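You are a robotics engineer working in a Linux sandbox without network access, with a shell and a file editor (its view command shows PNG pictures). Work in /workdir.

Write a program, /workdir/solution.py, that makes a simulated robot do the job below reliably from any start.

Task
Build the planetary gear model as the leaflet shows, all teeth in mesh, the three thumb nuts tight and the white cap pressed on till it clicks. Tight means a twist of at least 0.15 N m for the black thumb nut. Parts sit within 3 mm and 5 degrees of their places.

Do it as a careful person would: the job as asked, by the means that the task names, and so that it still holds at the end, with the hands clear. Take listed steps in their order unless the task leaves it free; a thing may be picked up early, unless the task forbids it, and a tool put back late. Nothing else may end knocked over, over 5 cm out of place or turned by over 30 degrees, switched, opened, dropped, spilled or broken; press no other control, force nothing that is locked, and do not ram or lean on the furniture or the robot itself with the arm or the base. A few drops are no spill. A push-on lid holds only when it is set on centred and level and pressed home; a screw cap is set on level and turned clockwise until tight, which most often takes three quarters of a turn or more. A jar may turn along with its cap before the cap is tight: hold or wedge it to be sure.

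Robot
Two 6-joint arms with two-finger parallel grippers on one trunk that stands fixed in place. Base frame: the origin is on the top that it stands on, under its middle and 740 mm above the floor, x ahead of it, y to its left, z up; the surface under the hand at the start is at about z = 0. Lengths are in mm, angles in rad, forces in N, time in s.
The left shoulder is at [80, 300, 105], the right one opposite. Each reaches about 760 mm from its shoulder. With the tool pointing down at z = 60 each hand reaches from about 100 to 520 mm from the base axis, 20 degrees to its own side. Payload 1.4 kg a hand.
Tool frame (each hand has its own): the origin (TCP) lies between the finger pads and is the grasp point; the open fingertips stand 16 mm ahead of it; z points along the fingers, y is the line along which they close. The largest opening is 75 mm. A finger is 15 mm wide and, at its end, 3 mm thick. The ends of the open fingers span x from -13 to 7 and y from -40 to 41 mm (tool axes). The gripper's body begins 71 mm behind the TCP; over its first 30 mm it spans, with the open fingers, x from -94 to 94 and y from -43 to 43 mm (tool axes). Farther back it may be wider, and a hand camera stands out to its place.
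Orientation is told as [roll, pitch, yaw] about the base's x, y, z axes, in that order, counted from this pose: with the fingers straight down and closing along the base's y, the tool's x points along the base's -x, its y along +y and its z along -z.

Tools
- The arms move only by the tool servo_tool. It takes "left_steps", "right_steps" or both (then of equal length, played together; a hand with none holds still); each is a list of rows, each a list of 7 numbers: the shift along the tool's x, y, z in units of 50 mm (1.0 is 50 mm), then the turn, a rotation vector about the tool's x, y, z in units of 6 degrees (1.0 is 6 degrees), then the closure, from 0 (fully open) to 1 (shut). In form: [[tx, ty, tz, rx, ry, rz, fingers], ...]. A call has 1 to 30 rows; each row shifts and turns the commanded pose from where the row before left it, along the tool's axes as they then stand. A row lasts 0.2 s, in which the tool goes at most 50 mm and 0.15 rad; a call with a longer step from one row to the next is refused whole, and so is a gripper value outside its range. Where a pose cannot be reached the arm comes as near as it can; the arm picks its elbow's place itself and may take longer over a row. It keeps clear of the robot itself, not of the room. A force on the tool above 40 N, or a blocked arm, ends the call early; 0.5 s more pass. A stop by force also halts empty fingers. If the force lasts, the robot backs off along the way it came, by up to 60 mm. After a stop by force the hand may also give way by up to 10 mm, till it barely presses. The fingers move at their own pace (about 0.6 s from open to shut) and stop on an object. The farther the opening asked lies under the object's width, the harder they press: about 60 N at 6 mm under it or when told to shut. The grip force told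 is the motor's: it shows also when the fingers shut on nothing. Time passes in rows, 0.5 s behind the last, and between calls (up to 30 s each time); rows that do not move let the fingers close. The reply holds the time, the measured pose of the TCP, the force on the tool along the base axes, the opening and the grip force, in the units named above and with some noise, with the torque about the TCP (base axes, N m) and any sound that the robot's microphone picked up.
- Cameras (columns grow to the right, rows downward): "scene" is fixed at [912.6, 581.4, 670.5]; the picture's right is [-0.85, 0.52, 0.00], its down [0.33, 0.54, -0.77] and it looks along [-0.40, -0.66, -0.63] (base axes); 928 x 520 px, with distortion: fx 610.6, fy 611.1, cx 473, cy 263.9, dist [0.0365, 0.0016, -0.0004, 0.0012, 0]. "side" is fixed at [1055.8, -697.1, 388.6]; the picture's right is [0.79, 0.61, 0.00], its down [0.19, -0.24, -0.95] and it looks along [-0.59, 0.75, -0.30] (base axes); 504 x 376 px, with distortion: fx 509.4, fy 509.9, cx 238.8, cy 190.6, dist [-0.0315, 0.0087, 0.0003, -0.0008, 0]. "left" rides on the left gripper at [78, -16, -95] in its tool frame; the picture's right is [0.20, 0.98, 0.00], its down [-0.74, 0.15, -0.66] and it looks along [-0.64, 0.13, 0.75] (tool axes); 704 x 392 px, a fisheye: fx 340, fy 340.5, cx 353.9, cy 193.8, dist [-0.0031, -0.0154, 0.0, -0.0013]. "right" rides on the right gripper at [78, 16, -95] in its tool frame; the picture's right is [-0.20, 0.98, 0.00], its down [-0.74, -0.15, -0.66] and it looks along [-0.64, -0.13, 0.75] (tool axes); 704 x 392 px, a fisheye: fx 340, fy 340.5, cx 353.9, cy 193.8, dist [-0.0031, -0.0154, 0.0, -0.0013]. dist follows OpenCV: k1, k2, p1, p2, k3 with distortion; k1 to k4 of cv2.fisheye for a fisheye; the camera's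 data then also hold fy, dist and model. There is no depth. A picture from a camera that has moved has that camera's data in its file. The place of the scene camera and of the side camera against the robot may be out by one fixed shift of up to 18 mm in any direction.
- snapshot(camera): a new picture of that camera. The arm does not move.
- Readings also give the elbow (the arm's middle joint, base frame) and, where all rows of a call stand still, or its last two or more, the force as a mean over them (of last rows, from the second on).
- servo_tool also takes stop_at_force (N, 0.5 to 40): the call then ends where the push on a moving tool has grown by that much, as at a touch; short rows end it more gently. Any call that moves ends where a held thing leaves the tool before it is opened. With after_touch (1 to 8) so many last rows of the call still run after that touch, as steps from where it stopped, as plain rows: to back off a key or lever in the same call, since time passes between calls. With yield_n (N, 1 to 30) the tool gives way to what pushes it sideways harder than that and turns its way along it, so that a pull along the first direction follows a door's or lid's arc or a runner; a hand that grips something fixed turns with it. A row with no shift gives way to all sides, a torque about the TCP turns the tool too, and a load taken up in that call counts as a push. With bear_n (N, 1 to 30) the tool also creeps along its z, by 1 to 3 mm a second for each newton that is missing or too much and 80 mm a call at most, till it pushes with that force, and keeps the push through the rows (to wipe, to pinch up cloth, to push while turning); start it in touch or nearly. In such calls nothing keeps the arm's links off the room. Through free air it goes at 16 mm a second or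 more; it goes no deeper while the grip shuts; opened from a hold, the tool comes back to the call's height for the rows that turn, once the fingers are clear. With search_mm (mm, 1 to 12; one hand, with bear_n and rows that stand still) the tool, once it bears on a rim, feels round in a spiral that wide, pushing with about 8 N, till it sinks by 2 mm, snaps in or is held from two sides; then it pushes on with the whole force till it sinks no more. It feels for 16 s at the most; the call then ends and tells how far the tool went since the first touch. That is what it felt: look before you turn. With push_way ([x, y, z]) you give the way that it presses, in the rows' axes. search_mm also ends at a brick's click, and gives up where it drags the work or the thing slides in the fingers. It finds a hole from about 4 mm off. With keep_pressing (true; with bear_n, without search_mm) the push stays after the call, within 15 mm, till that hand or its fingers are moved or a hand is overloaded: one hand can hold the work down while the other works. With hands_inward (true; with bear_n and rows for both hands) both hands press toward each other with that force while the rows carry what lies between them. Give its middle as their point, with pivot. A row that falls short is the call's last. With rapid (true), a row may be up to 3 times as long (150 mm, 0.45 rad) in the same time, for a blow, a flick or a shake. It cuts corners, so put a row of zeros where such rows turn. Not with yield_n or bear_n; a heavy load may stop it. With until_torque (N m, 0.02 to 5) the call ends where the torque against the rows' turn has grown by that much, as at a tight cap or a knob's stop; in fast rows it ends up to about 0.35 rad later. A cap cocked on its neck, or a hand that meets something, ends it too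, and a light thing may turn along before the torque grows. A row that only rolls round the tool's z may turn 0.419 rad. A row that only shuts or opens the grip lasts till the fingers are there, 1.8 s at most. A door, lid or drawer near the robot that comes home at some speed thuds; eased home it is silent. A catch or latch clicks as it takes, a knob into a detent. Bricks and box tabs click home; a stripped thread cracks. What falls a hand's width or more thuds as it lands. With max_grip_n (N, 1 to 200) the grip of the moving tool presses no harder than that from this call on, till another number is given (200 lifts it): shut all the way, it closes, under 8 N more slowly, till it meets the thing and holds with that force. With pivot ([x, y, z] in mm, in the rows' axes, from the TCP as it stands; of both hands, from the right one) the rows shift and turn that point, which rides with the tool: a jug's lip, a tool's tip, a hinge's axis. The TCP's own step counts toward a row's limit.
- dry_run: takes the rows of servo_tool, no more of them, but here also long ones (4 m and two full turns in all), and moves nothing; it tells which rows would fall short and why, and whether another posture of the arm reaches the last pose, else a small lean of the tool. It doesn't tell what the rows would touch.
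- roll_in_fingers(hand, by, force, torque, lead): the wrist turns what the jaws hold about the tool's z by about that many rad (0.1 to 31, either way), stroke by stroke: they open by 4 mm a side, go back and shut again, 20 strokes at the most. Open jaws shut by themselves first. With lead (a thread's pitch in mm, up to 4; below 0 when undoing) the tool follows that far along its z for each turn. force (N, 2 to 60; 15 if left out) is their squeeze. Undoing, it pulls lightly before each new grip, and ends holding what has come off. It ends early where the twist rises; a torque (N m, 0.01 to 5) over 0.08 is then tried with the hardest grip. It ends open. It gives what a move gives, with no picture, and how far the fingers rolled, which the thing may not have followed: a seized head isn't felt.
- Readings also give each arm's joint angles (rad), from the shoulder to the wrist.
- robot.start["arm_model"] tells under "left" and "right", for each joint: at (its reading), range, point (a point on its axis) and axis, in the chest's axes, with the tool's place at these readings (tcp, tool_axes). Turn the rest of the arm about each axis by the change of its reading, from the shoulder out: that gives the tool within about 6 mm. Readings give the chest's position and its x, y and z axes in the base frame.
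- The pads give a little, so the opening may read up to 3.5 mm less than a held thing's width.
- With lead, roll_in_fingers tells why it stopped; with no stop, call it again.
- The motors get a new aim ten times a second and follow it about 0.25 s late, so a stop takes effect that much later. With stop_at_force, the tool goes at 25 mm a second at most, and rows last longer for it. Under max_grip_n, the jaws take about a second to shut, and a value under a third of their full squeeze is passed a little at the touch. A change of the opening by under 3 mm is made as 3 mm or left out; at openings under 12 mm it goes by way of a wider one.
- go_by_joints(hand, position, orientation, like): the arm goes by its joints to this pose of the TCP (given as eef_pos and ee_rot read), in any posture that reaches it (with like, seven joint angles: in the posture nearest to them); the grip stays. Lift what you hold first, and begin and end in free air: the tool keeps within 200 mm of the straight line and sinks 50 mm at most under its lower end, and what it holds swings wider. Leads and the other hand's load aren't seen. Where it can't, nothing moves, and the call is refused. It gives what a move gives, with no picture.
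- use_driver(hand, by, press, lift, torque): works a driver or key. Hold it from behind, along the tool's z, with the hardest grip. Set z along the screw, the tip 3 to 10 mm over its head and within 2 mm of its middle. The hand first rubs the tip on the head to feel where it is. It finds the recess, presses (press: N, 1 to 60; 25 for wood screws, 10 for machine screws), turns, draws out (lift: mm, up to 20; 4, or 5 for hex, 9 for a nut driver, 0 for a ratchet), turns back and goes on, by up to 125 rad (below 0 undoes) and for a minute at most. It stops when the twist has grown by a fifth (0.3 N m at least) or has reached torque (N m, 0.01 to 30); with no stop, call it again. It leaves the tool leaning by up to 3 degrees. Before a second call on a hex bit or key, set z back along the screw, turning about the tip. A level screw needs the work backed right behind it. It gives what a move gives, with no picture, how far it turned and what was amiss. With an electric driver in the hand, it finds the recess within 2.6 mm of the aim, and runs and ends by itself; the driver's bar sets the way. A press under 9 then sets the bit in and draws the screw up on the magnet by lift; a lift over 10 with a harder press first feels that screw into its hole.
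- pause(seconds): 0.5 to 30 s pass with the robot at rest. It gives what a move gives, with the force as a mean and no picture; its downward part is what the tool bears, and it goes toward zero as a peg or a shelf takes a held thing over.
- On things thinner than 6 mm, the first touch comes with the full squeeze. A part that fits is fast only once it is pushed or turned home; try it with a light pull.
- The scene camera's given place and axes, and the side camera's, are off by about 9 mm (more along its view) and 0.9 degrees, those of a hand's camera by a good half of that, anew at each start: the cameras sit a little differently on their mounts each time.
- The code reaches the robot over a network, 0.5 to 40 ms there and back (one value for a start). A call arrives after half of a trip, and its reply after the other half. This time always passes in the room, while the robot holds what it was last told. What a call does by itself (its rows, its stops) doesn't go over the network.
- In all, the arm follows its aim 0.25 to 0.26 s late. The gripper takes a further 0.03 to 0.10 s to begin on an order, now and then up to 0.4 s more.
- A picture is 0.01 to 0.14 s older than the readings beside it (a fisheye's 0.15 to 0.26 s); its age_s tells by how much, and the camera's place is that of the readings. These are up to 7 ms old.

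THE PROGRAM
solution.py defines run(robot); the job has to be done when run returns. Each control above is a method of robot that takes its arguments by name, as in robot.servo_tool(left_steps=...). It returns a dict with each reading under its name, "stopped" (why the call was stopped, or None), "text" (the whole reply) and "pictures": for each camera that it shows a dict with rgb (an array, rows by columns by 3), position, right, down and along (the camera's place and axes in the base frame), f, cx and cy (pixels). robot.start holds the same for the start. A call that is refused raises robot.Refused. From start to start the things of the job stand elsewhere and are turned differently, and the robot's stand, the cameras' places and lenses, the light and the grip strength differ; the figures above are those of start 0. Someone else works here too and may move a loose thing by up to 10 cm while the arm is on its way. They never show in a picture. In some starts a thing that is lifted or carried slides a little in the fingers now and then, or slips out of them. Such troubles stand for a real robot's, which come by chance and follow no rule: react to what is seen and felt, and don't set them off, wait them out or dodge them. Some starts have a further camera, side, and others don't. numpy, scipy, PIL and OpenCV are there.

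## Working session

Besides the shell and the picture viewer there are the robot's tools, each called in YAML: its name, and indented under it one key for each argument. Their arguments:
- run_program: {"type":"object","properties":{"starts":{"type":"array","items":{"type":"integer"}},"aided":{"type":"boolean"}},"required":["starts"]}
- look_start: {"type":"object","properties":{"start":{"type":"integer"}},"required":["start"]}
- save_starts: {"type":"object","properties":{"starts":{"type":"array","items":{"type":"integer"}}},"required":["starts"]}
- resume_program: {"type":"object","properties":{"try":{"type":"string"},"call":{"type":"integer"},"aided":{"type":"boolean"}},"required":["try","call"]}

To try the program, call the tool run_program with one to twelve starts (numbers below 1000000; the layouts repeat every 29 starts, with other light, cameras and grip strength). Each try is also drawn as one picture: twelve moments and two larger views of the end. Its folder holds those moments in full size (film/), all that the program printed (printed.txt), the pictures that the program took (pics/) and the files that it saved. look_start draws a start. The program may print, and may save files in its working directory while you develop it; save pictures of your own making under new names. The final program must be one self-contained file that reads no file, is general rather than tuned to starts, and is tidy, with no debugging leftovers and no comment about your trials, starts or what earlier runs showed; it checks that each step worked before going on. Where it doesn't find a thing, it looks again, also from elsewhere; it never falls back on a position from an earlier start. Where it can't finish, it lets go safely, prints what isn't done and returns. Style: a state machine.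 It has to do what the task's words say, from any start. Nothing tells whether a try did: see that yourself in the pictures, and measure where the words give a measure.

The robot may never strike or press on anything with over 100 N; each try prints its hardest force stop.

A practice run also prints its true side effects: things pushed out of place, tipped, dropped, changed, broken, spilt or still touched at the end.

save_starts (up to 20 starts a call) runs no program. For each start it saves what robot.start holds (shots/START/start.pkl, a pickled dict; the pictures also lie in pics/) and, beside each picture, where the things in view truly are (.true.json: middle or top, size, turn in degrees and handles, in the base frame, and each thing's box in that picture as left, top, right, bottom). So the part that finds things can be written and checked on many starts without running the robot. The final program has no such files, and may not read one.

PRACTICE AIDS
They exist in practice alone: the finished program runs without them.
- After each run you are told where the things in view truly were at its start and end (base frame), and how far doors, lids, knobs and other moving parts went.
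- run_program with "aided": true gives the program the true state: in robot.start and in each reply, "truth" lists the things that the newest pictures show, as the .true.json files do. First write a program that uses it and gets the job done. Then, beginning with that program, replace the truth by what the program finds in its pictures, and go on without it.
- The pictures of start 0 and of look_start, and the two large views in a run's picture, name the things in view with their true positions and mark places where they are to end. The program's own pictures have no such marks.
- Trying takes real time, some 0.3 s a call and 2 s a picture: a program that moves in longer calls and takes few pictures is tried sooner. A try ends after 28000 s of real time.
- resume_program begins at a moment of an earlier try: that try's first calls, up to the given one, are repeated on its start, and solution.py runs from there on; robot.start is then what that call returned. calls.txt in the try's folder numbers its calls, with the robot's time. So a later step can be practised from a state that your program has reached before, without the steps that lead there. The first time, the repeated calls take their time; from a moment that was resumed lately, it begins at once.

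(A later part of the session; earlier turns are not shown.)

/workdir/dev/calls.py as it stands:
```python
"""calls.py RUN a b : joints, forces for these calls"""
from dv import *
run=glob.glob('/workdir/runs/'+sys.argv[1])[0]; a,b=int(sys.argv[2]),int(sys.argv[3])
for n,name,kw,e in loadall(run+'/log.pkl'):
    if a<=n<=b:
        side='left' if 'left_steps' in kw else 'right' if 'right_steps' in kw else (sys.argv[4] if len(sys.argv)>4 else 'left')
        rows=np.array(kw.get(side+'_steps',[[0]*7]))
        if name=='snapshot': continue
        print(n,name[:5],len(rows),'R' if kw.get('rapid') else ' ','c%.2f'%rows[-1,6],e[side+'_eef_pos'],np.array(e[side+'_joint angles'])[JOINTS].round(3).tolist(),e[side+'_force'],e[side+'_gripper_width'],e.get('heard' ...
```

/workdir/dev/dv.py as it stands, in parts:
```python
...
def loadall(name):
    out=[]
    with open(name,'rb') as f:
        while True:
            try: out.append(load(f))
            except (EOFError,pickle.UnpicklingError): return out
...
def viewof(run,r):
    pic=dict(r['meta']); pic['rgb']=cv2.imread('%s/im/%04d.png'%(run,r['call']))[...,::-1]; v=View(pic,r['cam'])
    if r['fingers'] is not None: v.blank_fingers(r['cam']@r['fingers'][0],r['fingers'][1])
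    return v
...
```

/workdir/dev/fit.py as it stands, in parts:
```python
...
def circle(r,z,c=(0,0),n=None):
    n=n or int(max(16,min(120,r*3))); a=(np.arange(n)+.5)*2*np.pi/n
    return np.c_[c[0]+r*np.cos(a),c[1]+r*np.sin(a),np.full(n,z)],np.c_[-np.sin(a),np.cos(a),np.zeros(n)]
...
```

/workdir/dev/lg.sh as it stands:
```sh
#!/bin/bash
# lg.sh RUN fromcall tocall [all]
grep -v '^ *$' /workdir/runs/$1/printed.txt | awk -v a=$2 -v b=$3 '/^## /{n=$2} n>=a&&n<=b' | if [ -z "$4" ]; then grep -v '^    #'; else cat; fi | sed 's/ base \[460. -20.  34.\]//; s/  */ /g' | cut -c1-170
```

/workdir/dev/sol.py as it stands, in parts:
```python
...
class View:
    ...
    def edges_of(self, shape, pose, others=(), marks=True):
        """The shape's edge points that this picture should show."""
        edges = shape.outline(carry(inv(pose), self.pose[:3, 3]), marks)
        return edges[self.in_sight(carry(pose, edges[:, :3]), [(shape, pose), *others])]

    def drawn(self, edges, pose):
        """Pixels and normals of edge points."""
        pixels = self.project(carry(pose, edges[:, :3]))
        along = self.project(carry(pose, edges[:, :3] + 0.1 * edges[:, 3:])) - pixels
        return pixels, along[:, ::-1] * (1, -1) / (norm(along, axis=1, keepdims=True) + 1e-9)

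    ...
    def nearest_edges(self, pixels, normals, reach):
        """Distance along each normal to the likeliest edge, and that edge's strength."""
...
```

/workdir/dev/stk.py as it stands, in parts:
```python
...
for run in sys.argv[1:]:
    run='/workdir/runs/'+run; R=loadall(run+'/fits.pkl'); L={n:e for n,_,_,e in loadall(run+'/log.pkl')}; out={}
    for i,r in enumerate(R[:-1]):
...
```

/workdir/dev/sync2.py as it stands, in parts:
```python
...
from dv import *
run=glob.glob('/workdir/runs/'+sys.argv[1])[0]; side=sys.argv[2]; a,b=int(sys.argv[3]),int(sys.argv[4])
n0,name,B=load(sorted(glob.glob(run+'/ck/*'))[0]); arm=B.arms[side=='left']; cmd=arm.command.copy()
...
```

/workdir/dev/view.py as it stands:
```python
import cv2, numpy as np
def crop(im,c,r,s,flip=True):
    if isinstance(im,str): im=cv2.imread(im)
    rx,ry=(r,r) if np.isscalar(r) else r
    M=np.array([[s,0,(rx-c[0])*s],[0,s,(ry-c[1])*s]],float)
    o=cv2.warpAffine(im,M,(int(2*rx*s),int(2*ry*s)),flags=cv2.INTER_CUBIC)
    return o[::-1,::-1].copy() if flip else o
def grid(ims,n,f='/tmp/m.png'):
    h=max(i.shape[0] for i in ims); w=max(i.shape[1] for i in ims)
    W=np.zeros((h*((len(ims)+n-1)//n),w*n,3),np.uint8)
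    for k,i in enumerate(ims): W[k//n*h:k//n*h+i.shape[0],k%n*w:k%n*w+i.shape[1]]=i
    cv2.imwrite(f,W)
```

run_program:
  starts: [1]

```text
start 1: the program ran to its end; ended at 66 s after 33 calls; force stops 0; side effects: none; picture: runs/023_start1/film.png
truly, at the start (base frame, mm): sealed bearing middle [555.0, 125.0, 13.0], turned 90.0 degrees; sealed bearing middle [555.0, -240.0, 13.0], turned 90.0 degrees; sealed bearing middle [555.0, -300.0, 13.0], turned 90.0 degrees; sealed bearing middle [555.0, -360.0, 13.0], turned 90.0 degrees; sun gear middle [375.0, 135.0, 39.0], turned 90.0 degrees; planet gear middle [370.0, -170.0, 18.0], turned 90.0 degrees; planet gear middle [455.0, -170.0, 18.0], turned 90.0 degrees; planet gear middle [540.0, -170.0, 18.0], turned 90.0 degrees; ring gear middle [415.0, -312.0, 19.0], turned 90.0 degrees; planet carrier middle [394.0, 275.0, 20.0], turned 90.0 degrees; hand wheel middle [470.0, 140.0, 16.0], turned 90.0 degrees; black thumb nut middle [555.0, 195.0, 16.0], turned 90.0 degrees; black thumb nut middle [555.0, 255.0, 16.0], turned 90.0 degrees; black thumb nut middle [555.0, 315.0, 16.0], turned 90.0 degrees; shaft cap middle [495.0, 235.0, 16.0], turned 90.0 degrees; gear model base middle [460.0, -20.0, 34.0], turned 90.0 degrees
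truly, at the end (base frame, mm): sealed bearing middle [555.0, 125.0, 13.0], turned 90.0 degrees; sealed bearing middle [555.0, -240.0, 13.0], turned 90.0 degrees; sealed bearing middle [555.0, -300.0, 13.0], turned 90.0 degrees; sealed bearing middle [555.0, -360.0, 13.0], turned 90.0 degrees; sun gear middle [375.0, 135.0, 39.0], turned 90.0 degrees; planet gear middle [370.0, -170.0, 18.0], turned 90.0 degrees; planet gear middle [455.0, -170.0, 18.0], turned 90.0 degrees; planet gear middle [540.0, -170.0, 18.0], turned 90.0 degrees; ring gear middle [415.0, -312.0, 19.0], turned 90.0 degrees; planet carrier middle [394.0, 275.0, 20.0], turned 90.0 degrees; hand wheel middle [470.0, 140.0, 16.0], turned 90.0 degrees; black thumb nut middle [555.0, 195.0, 16.0], turned 90.0 degrees; black thumb nut middle [555.0, 255.0, 16.0], turned 90.0 degrees; black thumb nut middle [555.0, 315.0, 16.0], turned 90.0 degrees; shaft cap middle [495.0, 235.0, 16.0], turned 90.0 degrees; gear model base middle [460.0, -20.0, 34.0], turned 90.0 degrees
]
after gbj2, command=given left bias [ 0.8 -2.2  4.6 -2.5  1.1 -1. ] band [ -5.5  24.7  16.4 -24.2 -15.2 -14.9]
before stop: aim-joints L [  6.4 -31.9 -16.8  21.8  16.3  13.9] R [  3.  -23.  -23.1  23.6  15.   11. ]
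STOP time_s: 32.8 | left_eef_pos: [433.9, 331.5, 205.9] | left_ee_rot: [-0.033, -0.335, 0.143] | left_force: [-0.5, 0.1, 0.6] | left_moment: [-0.03, -0.01, -0.03] | left_joint angles: [-0.098, 0.316, 0.0, 1.126, 1.363, 1.552, 0.042] | left joints allow a turn about the tool's z of: [2.094, -2.094] | stopped in row 2 (left hand): the force on the tool changed by as much as was asked; the commanded pose now lies on the row's line, as far along as the tool got moved [-1.6  1.3 -0.6  2.9 -1.2  0.1]
after stop left bias [-2.9  1.2  2.9 -0.4 -3.  -2.4] band [ -5.2  22.3  20.2 -24.1 -16.4 -11.5]
after stop right bias [-2.  -0.9  4.7 -1.2 -4.8 -2.1] band [-10.4  21.7  15.7 -19.9 -21.1 -19. ]
before stop: aim-joints L [  2.2 -26.  -22.3  23.7  13.5   9.1] R [  8.4 -27.6 -16.   18.7  16.3  16.9]
STOP time_s: 44.1 | left_eef_pos: [438.5, 331.2, 191.5] | left_ee_rot: [-0.044, -0.312, 0.134] | left_force: [-0.6, -0.6, -0.7] | left_moment: [-0.01, -0.02, 0.01] | left_joint angles: [-0.101, 0.34, 0.0, 1.148, 1.339, 1.538, 0.033] | left joints allow a turn about the tool's z of: [2.094, -2.094] | stopped in row 4 (left hand): the force on the tool changed by as much as was asked; the commanded pose now lies on the row's line, as far along as the tool got moved [-0.8 -1.   0.6 -0.2 -0.5  0.1]
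after stop left bias [-1.2 -1.5  5.9 -5.7 -1.6  1.5] band [ -6.9  25.8  13.6 -21.9 -17.4 -15.5]
after stop right bias [-0.   1.8  4.5  0.1 -0.5 -1. ] band [ -7.2  21.7  16.6 -20.7 -17.4 -13. ]
before stop: aim-joints L [  5.6 -32.3 -12.7  16.2  15.8  17.1] R [  7.1 -24.9 -17.1  20.8  16.9  12. ]
STOP time_s: 55.3 | left_eef_pos: [443.0, 332.1, 177.1] | left_ee_rot: [-0.056, -0.284, 0.126] | left_force: [0.4, 0.8, -0.8] | left_moment: [-0.03, 0.0, 0.02] | left_joint angles: [-0.106, 0.372, 0.0, 1.162, 1.321, 1.52, 0.017] | left joints allow a turn about the tool's z of: [2.094, -2.094] | stopped in row 3 (left hand): the force on the tool changed by as much as was asked; the commanded pose now lies on the row's line, as far along as the tool got moved [-0.8 -0.9  0.9 -1.8 -1.6  0.9]
after stop left bias [-1.1  0.7  6.7 -5.1 -3.3 -1.6] band [ -7.5  27.3  13.2 -19.  -17.5 -16.5]
after stop right bias [-4.5  2.2  2.  -0.2 -4.8 -0.6] band [ -8.   23.8  13.7 -18.3 -19.  -17.5]
```

```bash
cd /workdir; head -22 runs/023_start1/printed.txt | cut -c1-700
```

```text
start left bias [0.7 2.2 0.8 2.2 0.1 1.8] band [ -7.5  21.7  18.2 -25.1 -17.3 -14.1]
start right bias [-0.6 -1.6  5.7 -0.5  0.3  0.1] band [ -8.4  24.5  10.8 -18.7 -17.3 -17.1]
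DRY dict_keys(['stopped', 'every row is in reach', 'pictures']) every row is in reach
DRY dict_keys(['stopped', 'every row is in reach', 'pictures']) every row is in reach
DRY dict_keys(['stopped', 'left hand would fall short', 'pictures']) left hand would fall short: row 1 (row 1: the arm is stretched; short by 451.0 mm and 0.0 rad; no clear posture reaches the last pose from here)
cmd [418.2 329.2 201.4] meas [423.2 330.4 187.8]
GBJ time_s: 15.8 | left_eef_pos: [422.9, 330.0, 188.4] | left_ee_rot: [-0.01, -0.326, 0.157] | left_force: [1.4, 0.5, -3.0] | left_moment: [-0.05, -0.11, -0.06] | left_joint angles: [-0.084, 0.253, 0.0, 1.278, 1.285, 1.585, 0.07] dt 0.7000000000000011 moved [ 1.8 -1.  -1.5  2.7  2.1  2. ] aim-joints [  6.4 -23.6 -20.9  24.6  15.3  13.9]
after gbj, my command kept left bias [-1.2  1.9 -0.9  0.8 -1.4  1. ] band [ -7.9  26.1  13.1 -21.6 -19.5 -15. ]
after gbj right bias [-2.2  1.3 -1.   4.6 -1.4 -1.5] band [ -5.2  19.3  17.2 -19.  -16.4 -12.5]
GBJ2 time_s: 26.8 | left_eef_pos: [428.2, 330.4, 221.2] | left_ee_rot: [-0.022, -0.366, 0.15] | left_force: [-6.4, 0.3, -5.7] | left_moment: [-0.01, -0.11, -0.1] | left_joint angles: [-0.089, 0.283, 0.0, 1.11, 1.382, 1.569, 0.056] aim-joints [  5.2  19.8 -22.2  44.6  15.8  14.3]
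after gbj2, command=given left bias [ 0.8 -2.2  4.6 -2.5  1.1 -1. ] band [ -5.5  24.7  16.4 -24.2 -15.2 -14.9]
before stop: aim-joints L [  6.4 -31.9 -16.8  21.8  16.3  13.9] R [  3.  -23.  -23.1  23.6  15.   11. ]
STOP time_s: 32.8 | left_eef_pos: [433.9, 331.5, 205.9] | left_ee_rot: [-0.033, -0.335, 0.143] | left_force: [-0.5, 0.1, 0.6] | left_moment: [-0.03, -0.01, -0.03] | left_joint angles: [-0.098, 0.316, 0.0, 1.126, 1.363, 1.552, 0.042] | left joints allow a turn about the tool's z of: [2.094, -2.094] | stopped in row 2 (left hand): the force on the tool changed by as much as was asked; the commanded pose now lies on the row's line, as far along as the tool got moved [-1.6  1.3 -0.6  2.9 -1.2  0.1]
after stop left bias [-2.9  1.2  2.9 -0.4 -3.  -2.4] band [ -5.2  22.3  20.2 -24.1 -16.4 -11.5]
after stop right bias [-2.  -0.9  4.7 -1.2 -4.8 -2.1] band [-10.4  21.7  15.7 -19.9 -21.1 -19. ]
before stop: aim-joints L [  2.2 -26.  -22.3  23.7  13.5   9.1] R [  8.4 -27.6 -16.   18.7  16.3  16.9]
STOP time_s: 44.1 | left_eef_pos: [438.5, 331.2, 191.5] | left_ee_rot: [-0.044, -0.312, 0.134] | left_force: [-0.6, -0.6, -0.7] | left_moment: [-0.01, -0.02, 0.01] | left_joint angles: [-0.101, 0.34, 0.0, 1.148, 1.339, 1.538, 0.033] | left joints allow a turn about the tool's z of: [2.094, -2.094] | stopped in row 4 (left hand): the force on the tool changed by as much as was asked; the commanded pose now lies on the row's line, as far along as the tool got moved [-0.8 -1.   0.6 -0.2 -0.5  0.1]
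after stop left bias [-1.2 -1.5  5.9 -5.7 -1.6  1.5] band [ -6.9  25.8  13.6 -21.9 -17.4 -15.5]
after stop right bias [-0.   1.8  4.5  0.1 -0.5 -1. ] band [ -7.2  21.7  16.6 -20.7 -17.4 -13. ]
before stop: aim-joints L [  5.6 -32.3 -12.7  16.2  15.8  17.1] R [  7.1 -24.9 -17.1  20.8  16.9  12. ]
STOP time_s: 55.3 | left_eef_pos: [443.0, 332.1, 177.1] | left_ee_rot: [-0.056, -0.284, 0.126] | left_force: [0.4, 0.8, -0.8] | left_moment: [-0.03, 0.0, 0.02] | left_joint angles: [-0.106, 0.372, 0.0, 1.162, 1.321, 1.52, 0.017] | left joints allow a turn about the tool's z of: [2.094, -2.094] | stopped in row 3 (left hand): the force on the tool changed by as much as was asked; the commanded pose now lies on the row's line, as far along as the tool got moved [-0.8 -0.9  0.9 -1.8 -1.6  0.9]
after stop left bias [-1.1  0.7  6.7 -5.1 -3.3 -1.6] band [ -7.5  27.3  13.2 -19.  -17.5 -16.5]
```

```bash
cd /workdir; for s in 16 17 18 19 20 22; do echo == $s; grep -E '^    twist|^## [0-9]+ (run_nut|tighten|recover thumb)|released.*z 2[5-9]|released.*z 3[0-5]|^[a-z_]+: .*(nut|left the)' runs/022_start$s/printed.txt | sed 's/ base .*//; s/thumb nut.*t=/t=/; s/  */ /g' | cut -c1-100 | tr '\n' ';' | sed 's/## /\n/g' | cut -c1-420; echo; done
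```

```text
== 16

858 run_nut_down t=1017 real=2141;
922 tighten_nut t=1178 real=2582; twist True 20.2 M [ 0.06 -0.07 -0.04] F [-0.1 0.4 0.4] 22.4 51.4; twist True 2.6 M [-0.11 -0.08 -0.14] F [-1.6 2.8 -0.1] 22.4 50.9; => 945 released TRUE [ 0. -0.] z 26.6 yaw 39.0 tilt 0;
997 run_nut_down t=1262 real=2809;
1061 tighten_nut t=1419 real=3293; twist False 47.0 M [ 0.16 -0.19 0.42] F [-8.4 1.5 -0.2] 22.4 50.5; twist True 3.3 M [-0.16 -0.01 -0.3 ] F [-1.2 1.3 0.9] 22.4 51.3; twist True 8.7 M [-0.29 0.11 -0.05] F [-0.5 0.9 0. ] 22.4 51.2; => 1091 released TRUE [-0.5 0.03] z 26.6 yaw 43.0 tilt 0;
1129 run_nut_down t=1504 real=3507;
1194 tighten_nut t=1660 real=4050; twist False 48.1 M [ 0.17 -0.24 0.39] F [-11. 4.4 -0.3] 22.4 51.1; twist True 4.2 M [-0.13 -0.01 -0.39] F [-1.9 4.1 -0.3] 22.4 51.1; twist True 3.0 M [-0.19 -0.07 -0.33] F [-7.1 8.8 0.6] 22.6 51.3; => 1236 released TRUE [-0.5 -0.03] z 26.6 yaw 33.0 tilt 0;

== 17

1506 run_nut_down t=1652 real=4391;
1576 tighten_nut t=1821 real=4860; twist True 3.4 M [-0.02 -0.07 -0.04] F [0.6 1.4 0.4] 22.4 55.8; twist True 3.6 M [ 0.23 -0.04 -0.33] F [-1.2 2.6 0.1] 22.4 56.3; => 1598 released TRUE [ 0. -0.] z 26.6 yaw 39.0 tilt 0;take_part: the thumb nut does not show in the fingers;
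1621 recover t=1874 real=5017;take_part: the thumb nut does not show in the fingers;
1651 recover t=1908 real=5118;take_part: the thumb nut does not show in the fingers;
1681 recover t=1942 real=5212;take_part: the thumb nut does not show in the fingers;
1711 recover t=1975 real=5281;take_part: the thumb nut does not show in the fingers;
1741 recover t=2008 real=5350;take_part: the thumb nut does not show in the fingers;
1771 recover t=2042 real=5439;

== 18

1047 run_nut_down t=1198 real=2580;run_nut_down: the left arm was stopped: stopped in row 8 (left hand): the held thing left the tool; ;
1113 recover t=1365 real=3132;
1138 run_nut_down t=1398 real=3197;
1155 tighten_nut t=1426 real=3254; twist True 3.4 M [ 0.16 -0.15 -0.22] F [-0.8 2.5 0.4] 22.4 56.9; twist True 2.1 M [ 0.12 -0.13 -0.12] F [-0.3 1.6 -1.3] 22.4 57.1; => 1179 released TRUE [ 0. -0.] z 26.6 yaw 47.0 tilt 0;
1242 run_nut_down t=1517 real=3463;
1311 tighten_nut t=1687 real=3994; twist True 2.6 M [ 0.07 -0.01 -0.24] F [-3.3 4.5 1.1] 22.4 57.1; twist True 6.4 M [-0.05 -0.05 -0.1 ] F [-1.3 2. 0.4] 22.0 56.1; => 1345 released TRUE [-0.5 0.03] z 26.6 yaw 46.0 tilt 0;
1394 run_nut_down t=1778 real=4178;
1506 tighten_nut t=1982 real=4784;tighten_nut: the thumb nut is not in the fingers;
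1521 recover t=2000 real=4799;
1552 run_nut_down t=2034 real=4876;
1554 tighten_nut t=2037 real=4883; twist False 48.7 M [ 0.08 -0.06 0.11] F [-6.7 3.3 -0.5] 22.4 57.0; twist False 48.0 M [-0.15 -0.19 0.33] F [-10.1 5.2 -7.1] 22.4 57.1; twist True 5.3 M [-0.2 -0.08 -0.14] F [-3.1 2.9 0.3] 22.4 57.5; twist True 7.6 M [-0.18 0. -0.18] F [-1.3 3.2 -0.1] 22.4 56.8; => 1630 released TRUE [-0.5 -0.03] z 26.6 yaw 33.0 tilt 0;

== 19

1164 run_nut_down t=1326 real=2776;
1230 tighten_nut t=1492 real=3387; twist True 2.9 M [ 0.08 0.04 -0.26] F [-0.7 2.5 -0.7] 23.2 56.5; twist True 3.0 M [ 0.05 0.03 -0.42] F [-1.3 4.8 -0.7] 22.8 56.0; => 1253 released TRUE [ 0. -0.] z 26.6 yaw 40.0 tilt 0;
1327 run_nut_down t=1596 real=3635;run_nut_down: the left arm was stopped: stopped in row 9 (left hand): the held thing left the tool; ;
1403 recover t=1774 real=4183;
1429 run_nut_down t=1813 real=4252;
1431 tighten_nut t=1816 real=4266; twist True 3.3 M [ 0.25 -0.1 -0.11] F [-1.8 1.4 0.2] 22.8 56.0; twist True 2.8 M [ 0.12 0.03 -0.28] F [-2.1 2.5 -0.5] 22.8 56.2; => 1450 released TRUE [-0.5 0.03] z 26.6 yaw 47.0 tilt 0;push_home: the thumb nut does not go home;
1505 recover t=1899 real=4472;push_home: the thumb nut does not go home;
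1541 recover t=1939 real=4565;take_part: the thumb nut does not show in the fingers;
1567 recover t=1967 real=4593;take_part: the thumb nut does not show in the fingers;
1593 recover t=1994 real=4613;take_part: the thumb nut does not show in the fingers;
1619 recover t=2022 real=4633;
1650 run_nut_down t=2054 real=4691;
1726 tighten_nut t=2230 real=5266; twist True 14.7 M [ 0.01 -0.08 -0.05] F [-1.1 2.7 0.3] 22.0 56.2; twist True 2.3 M [ 0. 0.2 -0.18] F [-3.7 5.8 0.4] 23.2 55.6; => 1766 released TRUE [-0.5 -0.03] z 26.6 yaw 26.0 tilt 0;

== 20

1083 run_nut_down t=1273 real=2851;
1148 tighten_nut t=1442 real=3334; twist True 3.7 M [ 0.08 -0.12 -0.13] F [-1.2 1.1 0.8] 23.2 56.8; twist True 3.0 M [ 0.2 -0.03 -0.3 ] F [-1.6 2. -0.2] 23.0 55.8; => 1168 released TRUE [ 0. -0.] z 26.6 yaw 45.0 tilt 0;
1250 run_nut_down t=1550 real=3577;
1323 tighten_nut t=1730 real=4148; twist True 2.6 M [ 0.08 -0.11 -0.19] F [-1.4 1.4 -0.7] 22.8 55.9; twist True 3.1 M [-0.06 0.04 -0.36] F [-2.7 2.8 -0.3] 22.8 56.4; => 1343 released TRUE [-0.5 0.03] z 26.6 yaw 48.0 tilt 0;take_part: the thumb nut does not show in the fingers;
1366 recover t=1781 real=4300;take_part: the thumb nut does not show in the fingers;
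1396 recover t=1815 real=4374;take_part: the thumb nut does not show in the fingers;
1426 recover t=1849 real=4445;take_part: the thumb nut does not show in the fingers;
1456 recover t=1883 real=4515;take_part: the thumb nut does not show in the fingers;
1486 recover t=1918 real=4587;take_part: the thumb nut does not show in the fingers;
1516 recover t=1952 real=4657;

== 22

1226 run_nut_down t=1386 real=3403;
1290 tighten_nut t=1545 real=3859; twist True 16.8 M [ 0. 0.03 -0.03] F [-0.1 0.2 1.3] 22.8 55.3; twist True 2.0 M [-0.35 0. -0.29] F [-1.9 3.7 0.4] 23.1 54.8; => 1329 released TRUE [ 0. -0.] z 26.6 yaw 42.0 tilt 0;
1380 run_nut_down t=1647 real=4124;
1449 tighten_nut t=1815 real=4656; twist True 4.0 M [ 0.24 0.03 -0.29] F [-1.7 2.8 0.2] 23.1 54.9; twist True 2.8 M [-0.09 -0.03 -0.27] F [-3. 3.9 -0.7] 22.8 55.2; => 1482 released TRUE [-0.5 0.03] z 26.6 yaw 56.0 tilt 0;take_part: the thumb nut does not show in the fingers;
1505 recover t=1879 real=4797;carry_part: the left arm was stopped: stopped in row 13 (left hand): the held thing left the tool; t;
1536 recover t=1916 real=4878;
```

```bash
cd /workdir; dev/lg.sh 022_start16 811 941 all | grep -v STACK | sed 's/ base .*//' | cut -c1-120 | awk '!/swing/ || (++k%3==0)' | head -50
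```

```text
## 811 let_go carrier [0 0] t=967 real=2054
 => 815 released TRUE [-11. -1.] z 20.6 yaw 90.0 tilt 0
 #815 CARRIER 0.90/229 [438.83 -7.64 39.88] d[ 0.2 0.42 -0.16] [ 0.27 -0.14 -0.06]
## 815 choose_job carrier [0 0] t=972 real=2060
## 815 find_part thumb nut [-45. 0.] t=972 real=2060
 #818 NUT 0.90/80 [531.96 208.21 8.96] d[12.04 0.04 -0.04] [0.06 0.27 0. ]
## 818 take_part thumb nut [-45. 0.] t=976 real=2064
 #821 NUT 0.88/80 [533.58 207.79 8.11] d[ 1.62 -0.42 -0.85] [0.06 0.4 0. ]
 settle True 3 [ 0.13 -0.35 -0.19] [ 0.07 -0.48 -1.05] q2 1.06
 #829 NUT 1.00/55 [536.51 208.27 17.39] d[ 0.48 0.77 -0.59] [ 0.14 1.03 -0. ]
## 829 carry_part thumb nut [-45. 0.] t=988 real=2076
 #832 NUT 0.95/55 [390.14 -6.98 82.69] d[-0.15 0.02 0.1 ] [ 0.26 -0.18 -0. ]
 => 832 off [-4.54 1.24 64.36] tip [-0.81 0.52] yaw -0.4 F [-2.2 1.5 -0.3] w 22.4 TRUE [-4. -0.] z 63.6 yaw 59.0 tilt 2
## 832 line_up thumb nut [-45. 0.] t=993 real=2083
 #835 NUT 0.95/55 [394.66 -10.34 72.05] d[-0.02 0.01 0.11] [-0. -0.21 -0. ]
 => 835 off [-0.14 -2.6 53.04] tip [-0.87 0.44] yaw -0.2 F [0. 0. 0.1] w 22.4 TRUE [ 0. -3.] z 52.6 yaw 59.0 tilt 2
 settle True 2 [-0.43 0.09 -5.3 ] [-0.51 -0.52 -0.89] q2 1.11
 #839 NUT 0.91/55 [395.82 -8.11 63.81] d[ 0.1 -0. -0.06] [-0.08 -0.11 -0. ]
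 => 839 off [ 2.39 1.01 44.58] tip [-0. 0.05] yaw 1.3 F [ 1.9 -1.5 1. ] w 22.4 TRUE [ 3. -0.] z 44.6 yaw 60.0 tilt 1
 settle True 7 [-0.32 -0.31 -4.89] [-0.52 -0.46 0.42] q2 1.11
 #848 NUT 0.95/55 [394.11 -9.11 63.74] d[-0.04 0.07 0.05] [ 0.25 -0. -0. ]
 => 848 off [ 0.19 -0.89 44.7 ] tip [-0.16 -0.38] yaw -0.6 F [-1.1 1.8 -1.2] w 22.4 TRUE [ 1. -2.] z 44.6 yaw 58.0 tilt 
## 848 pass_gate thumb nut [-45. 0.] t=1006 real=2100
 #853 NUT 0.98/54 [392.98 -8.71 51.92] d[ 0.08 -0.09 0.21] [-0.28 -0.85 -0. ]
 => 853 off [-0.42 0.24 32.76] tip [ 0.24 -0.77] yaw -0.5 F [ 5.2 -4.4 1.4] w 22.4 TRUE [ 0. -0.] z 32.6 yaw 58.0 tilt 0
## 853 line_up thumb nut [-45. 0.] t=1011 real=2117
## 853 push_home thumb nut [-45. 0.] t=1011 real=2117
 #858 NUT 1.00/55 [393.7 -8.8 51.66] d[ 0.18 -0.02 -0.16] [-0.08 0.24 0. ]
 => 858 off [-0.13 0.04 32.53] tip [ 0.09 -0.52] yaw -0.5 F [ 3.6 -3.2 2.5] w 22.4 TRUE [ 0. -0.] z 32.6 yaw 59.0 tilt 0
## 858 run_nut_down thumb nut [-45. 0.] t=1017 real=2141
 settle True 2 [-0.14 0.23 -2. ] [ 1.04 -0.61 1.27] q2 1.50
 # swing [0.55 0.95 0.29] M 0.13 [-3.7 1.2 0.6] 23.2 10.8
 # swing [0.25 0.6 0.04] M 0.15 [-4.2 1.7 -0.6] 23.2 7.9
 # swing [ 0.5 1.27 -0.04] M 0.13 [-3.1 0.3 0.2] 23.0 10.5
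 # swing [0.45 0.71 0.04] M 0.12 [-2. 0.7 -0.6] 22.8 10.3
 # swing [0.49 0.56 0.33] M 0.13 [-2.3 1.2 0.2] 23.2 6.4
 # swing [0.64 0.23 0.17] M 0.15 [-3.3 1.1 0.3] 23.2 10.4
 # swing [0.55 0.16 0.19] M 0.14 [-2.2 0.7 0.2] 23.6 7.5
 # swing [ 1.02 1.3 -0.11] M 0.10 [-2.2 0.8 0.3] 23.2 10.1
 # swing [0.81 1.76 0.46] M 0.11 [-1. -0.6 0. ] 23.0 10.6
 # swing [ 1.08 -0.12 0.23] M 0.19 [-4.5 1.5 -0.2] 23.2 11.8
## 922 tighten_nut thumb nut [-45. 0.] t=1178 real=2582
 settle True 3 [-0.14 0.07 -0.79] [-0.03 0.18 2.56] q2 1.61
 [929] stopped in row 8 (left hand): the torque grew by the amount asked; the commanded pose is now the measured one
 twist True 20.2 M [ 0.06 -0.07 -0.04] F [-0.1 0.4 0.4] 22.4 51.4
 settle True 4 [-0.52 0.9 1.14] [ 0.17 -0.12 0.07] q2 1.59
 [939] stopped in row 4 (left hand): the torque grew by the amount asked; the commanded pose is now the measured one
 twist True 2.6 M [-0.11 -0.08 -0.14] F [-1.6 2.8 -0.1] 22.4 50.9
## 941 let_go thumb nut [-45. 0.] t=1204 real=2662
 => 945 released TRUE [ 0. -0.] z 26.6 yaw 39.0 tilt 0
```

```bash
cd /workdir; dev/lg.sh 022_start22 1505 1545 all | grep -v STACK | sed 's/ base .*//' | cut -c1-140 | head -24; cd dev; python calls.py 022_start22 1528 1537 | cut -c1-150; cd ..; echo; dev/lg.sh 022_start19 1450 1541 | sed 's/ base .*//' | cut -c1-130 | head -50; grep -B6 -h "plate does not show" runs/022_start1[89]/printed.txt | sed 's/ base .*//' | cut -c1-120
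```

```text
## 1505 recover thumb nut [ 22.5 -38.97] t=1879 real=4797
## 1509 find_part thumb nut [ 22.5 -38.97] t=1884 real=4801
 #1512 NUT 0.99/81 [576.53 339.42 7.29] d[15.2 1.66 -1.71] [0.02 0.37 0. ]
## 1512 find_part thumb nut [ 22.5 -38.97] t=1887 real=4804
 #1515 NUT 0.93/81 [575.98 338.92 7.48] d[14.45 2.5 -1.52] [-0.03 0.43 0. ]
## 1515 take_part thumb nut [ 22.5 -38.97] t=1891 real=4807
 #1518 NUT 0.90/81 [577.1 338.94 6.05] d[ 1.12 0.02 -1.43] [0.09 0.33 0. ]
 settle False 12 [11.4 -0.64 3.35] [ 0.97 0.23 -0.37] q2 1.54
 #1535 NUT 0.95/42 [570. 339.68 18.65] d[0.81 1.1 0.8 ] [-0.77 0.14 -0. ]
## 1535 carry_part thumb nut [ 22.5 -38.97] t=1912 real=4874
 [1536] heard: thud
 [1536] stopped in row 13 (left hand): the held thing left the tool; the commanded pose is now the measured one
carry_part: the left arm was stopped: stopped in row 13 (left hand): the held thing left the tool; the commanded pose is now the measured on
## 1536 recover thumb nut [ 22.5 -38.97] t=1916 real=4878
## 1540 find_part thumb nut [ 22.5 -38.97] t=1921 real=4881
 #1543 NUT 0.00/0 [470.03 42.36 9. ] d[0. 0. 0.] [0. 0. 0.]
 #1543 NUT 0.00/0 [482.03 9.36 9. ] d[0. 0. 0.] [0. 0. 0.]
 #1543 NUT 0.00/0 [485.03 -14.64 9. ] d[0. 0. 0.] [0. 0. 0.]
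 #1543 NUT 0.65/37 [520.52 -34.01 13.78] d[-3.51 -4.36 4.78] [ 0.02 0.01 -0. ]
 #1543 NUT 0.00/0 [470.03 33.36 0. ] d[0. 0. 0.] [0. 0. 0.]
 #1543 NUT 0.00/0 [485.03 -2.64 0. ] d[0. 0. 0.] [0. 0. 0.]
 #1543 NUT 0.65/23 [507.97 -6.17 -1.45] d[-16.06 -0.53 -1.45] [ 0.01 -0.03 0. ]
 #1543 NUT 0.00/0 [485.03 -29.64 0. ] d[0. 0. 0.] [0. 0. 0.]
 #1543 NUT 0.00/0 [485.03 18.36 18.4 ] d[0. 0. 0.] [0. 0. 0.]
1528 servo 2 R c0.39 [555.7, 320.0, 34.7] [-0.042, 0.548, 1.55, 0.456, 1.559, -0.024] [5.8, -0.2, 0.0] 45.8  
1529 servo 2 R c0.39 [554.6, 320.2, 34.5] [-0.044, 0.548, 1.548, 0.463, 1.555, -0.03] [3.9, 0.4, 0.0] 45.8  
1530 servo 2 R c0.39 [554.8, 320.1, 34.6] [-0.042, 0.548, 1.546, 0.464, 1.559, -0.03] [7.3, -0.2, 0.3] 45.8  
1531 servo 2 R c0.39 [555.0, 320.1, 34.5] [-0.042, 0.55, 1.545, 0.466, 1.557, -0.028] [6.0, -0.6, -0.8] 45.8  
1532 servo 6   c1.00 [554.9, 320.1, 34.8] [-0.042, 0.55, 1.545, 0.466, 1.557, -0.024] [6.6, 0.3, 0.1] 19.2  
1533 servo 5   c1.00 [547.2, 319.4, 46.2] [-0.044, 0.513, 1.552, 0.503, 1.559, -0.01] [6.6, -0.2, 0.1] 19.2  
1534 pause 1   c0.00 [547.1, 319.4, 46.1] [-0.044, 0.513, 1.552, 0.503, 1.559, -0.01] [4.9, -0.4, 0.2] 19.2  
1536 servo 20   c1.00 [488.7, 51.9, 136.6] [0.529, 0.503, 1.211, 0.838, 1.587, 0.01] [0.2, -0.7, -0.2] 0.0 thud stopped in row 13 (left hand): the hel
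1537 servo 2   c1.00 [488.7, 52.0, 136.9] [0.529, 0.503, 1.211, 0.838, 1.585, 0.01] [0.5, 0.1, 0.4] 0.0  

## 1450 choose_job thumb nut [22.5 38.97] t=1837 real=4326
## 1450 find_part thumb nut [ 22.5 -38.97] t=1837 real=4326
## 1453 take_part thumb nut [ 22.5 -38.97] t=1842 real=4330
 settle False 12 [ 9.84 -0.2 2.42] [ 1.05 0.08 -1.94] q2 1.61
## 1473 carry_part thumb nut [ 22.5 -38.97] t=1864 real=4381
 => 1476 off [ 3.05 0.76 48.66] tip [ 1.32 -1.02] yaw 1.9 F [ 6.5 -5.2 2.9] w 22.0 TRUE [1.5 0.97] z 48.6 yaw 47.0 tilt 2
## 1476 line_up thumb nut [ 22.5 -38.97] t=1869 real=4388
 settle False 12 [ 0.12 -0.03 -4.27] [-0.63 -1.46 0.57] q2 0.99
 => 1490 off [ 0.28 -0.89 44.43] tip [ 1.45 -0.14] yaw -0.5 F [-4.7 3.8 -2.7] w 22.0 TRUE [-1.5 -0.03] z 44.6 yaw 45.0 tilt 1
## 1490 pass_gate thumb nut [ 22.5 -38.97] t=1882 real=4403
 => 1495 off [ 0.54 -0.89 33.86] tip [1.01 0.47] yaw 1.1 F [-4.9 3.3 -2.1] w 22.0 TRUE [ 0.5 -1.03] z 33.6 yaw 48.0 tilt 0
## 1495 line_up thumb nut [ 22.5 -38.97] t=1887 real=4421
## 1495 push_home thumb nut [ 22.5 -38.97] t=1887 real=4421
 => 1500 off [ 1.15 -1.12 34.86] tip [1.03 0.82] yaw 2.5 F [-7.4 6. -3.4] w 22.0 TRUE [ 0.5 -0.03] z 34.6 yaw 49.0 tilt 1
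 => 1505 off [ 1.31 -1.25 34.74] tip [0.99 1.33] yaw 3.1 F [-6.6 4.9 -2.6] w 22.0 TRUE [ 0.5 -0.03] z 34.6 yaw 50.0 tilt 1
push_home: the thumb nut does not go home
## 1505 recover thumb nut [ 22.5 -38.97] t=1899 real=4472
## 1509 find_part thumb nut [ 22.5 -38.97] t=1904 real=4483
## 1512 take_part thumb nut [ 22.5 -38.97] t=1907 real=4485
 settle False 12 [-1.02 2.3 -2.92] [-0.47 -1.39 -1.1 ] q2 0.85
 => 1531 off [ 1.12 -0.45 33.75] tip [ 0.16 -0.42] yaw 0.8 F [-7.1 5.8 0.3] w 23.2 TRUE [ 0.5 -0.03] z 33.6 yaw 50.0 tilt 0
## 1531 push_home thumb nut [ 22.5 -38.97] t=1927 real=4512
 => 1536 off [ 0.69 -0.64 36.37] tip [0.73 0.5 ] yaw 2.1 F [-5.1 4.5 -3.3] w 23.2 TRUE [ 0.5 -0.03] z 36.6 yaw 52.0 tilt 1
 => 1541 off [ 0.38 -0.72 35.97] tip [1.19 1.09] yaw 3.3 F [-4.6 4.1 -2.3] w 23.2 TRUE [ 0.5 -1.03] z 35.6 yaw 53.0 tilt 1
push_home: the thumb nut does not go home
## 1541 recover thumb nut [ 22.5 -38.97] t=1939 real=4565
## 1723 push_home hand wheel [0 0] t=2222 real=5253
    #1728 STACK 0.62/603 [457.68 -32.8   18.35] d[ 0.5   1.15 -0.05] [ 0.11 -0.05  0.08]
    #1728 WHEEL 0.94/263 [457.51 -34.22  63.16] d[-0.02 -0.    0.01] [0.04 0.03 0.07]
   => 1728 off [-0.13 -1.31 44.8 ] tip [0.35 0.5 ] yaw 3.2 F [-1.4  1.2 -1.2] w 52.4 TRUE [ 0. -1.] z 44.6 yaw 101.0 til
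    #1733 STACK 0.53/581 [457.4  -33.93  18.23] d[ 0.22  0.03 -0.17] [ 0.07 -0.12  0.02]
    #1733 STACK 0.53/580 [457.48 -33.92  18.25] d[ 0.29  0.03 -0.15] [ 0.11 -0.24  0.02]
push_home: the plate does not show in the hand's picture
--
## 1841 push_home hand wheel [0 0] t=2352 real=5504
    #1846 STACK 0.55/543 [451.12  -3.54  18.76] d[-0.53 -0.44  0.36] [-0.01 -0.07 -0.03]
    #1846 WHEEL 0.98/251 [450.92  -4.57  59.93] d[ 0.05 -0.07 -0.05] [ 0.03 -0.    0.01]
   => 1846 off [-0.14 -1.04 41.17] tip [0.3 0.4] yaw 4.0 F [-3.1  3.3 -1.5] w 52.8 TRUE [ 0. -1.] z 40.6 yaw 96.0 tilt 1
    #1851 STACK 0.55/542 [451.46  -3.44  18.81] d[-0.19 -0.34  0.41] [ 0.03 -0.02 -0.01]
    #1851 STACK 0.55/542 [451.47  -3.44  18.81] d[-0.18 -0.33  0.41] [ 0.03 -0.03 -0.01]
push_home: the plate does not show in the hand's picture
--
   => 1918 off [-0.68 -0.32 59.31] tip [ 1.73 -1.06] yaw 2.7 F [ 8.8 -6.   2.6] w 18.6 TRUE [ 0. -1.] z 58.6 yaw 64.0 ti
## 1918 line_up white cap [0 0] t=2439 real=5729
## 1918 push_home white cap [0 0] t=2439 real=5729
  [1919] heard: snap
    #1923 STACK 0.55/759 [451.45  -4.71  18.6 ] d[-0.18 -1.6   0.2 ] [ 0.02 -0.15 -0.01]
    #1923 STACK 0.54/757 [451.62  -4.75  18.57] d[-0.01 -1.64  0.17] [ 0.04 -0.2   0.12]
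push_home: the plate does not show in the hand's picture
```

```bash
cd /workdir/dev; cat > ov2.py <<'E'
"""ov2.py RUN:call ... : stack overlay, green where supported"""
from dv import *
from view import grid
ims=[]
for a in sys.argv[1:]:
    r,c=a.split(':'); run='/workdir/runs/'+r; R=[x for x in loadall(run+'/fits.pkl') if x['call']==int(c) and isinstance(x['shape'],Stack)][0]
    v=viewof(run,R); s=2.2; im=cv2.resize(np.clip(v.rgb[...,::-1],0,255).astype('u1'),None,fx=s,fy=s,interpolation=cv2.INTER_CUBIC)
    e=v.edges_of(R['shape'],R['fit'].pose,R['others']); px,nm=v.drawn(e,R['fit'].pose); g,st=v.nearest_edges(px,nm,2)
    for u,gg,ss in zip((px+.5)*s-.5,g,st): cv2.circle(im,(int(u[0]*16),int(u[1]*16)),20,(0,255,0) if ss>5 and abs(gg)<.9 else (255,0,255) if ss>5 else (255,255,0),-1,cv2.LINE_AA,4)
    im=im[::-1,::-1][int(40*s):,int(130*s):int(570*s)].copy(); cv2.putText(im,a+' %.2f'%R['fit'].support,(4,18),0,.6,(0,255,255),2); ims.append(im)
grid(ims,2)
E
python ov2.py 022_start18:1733 022_start19:1923 022_start17:1598 022_start19:1851
```

```text
(no output)
```

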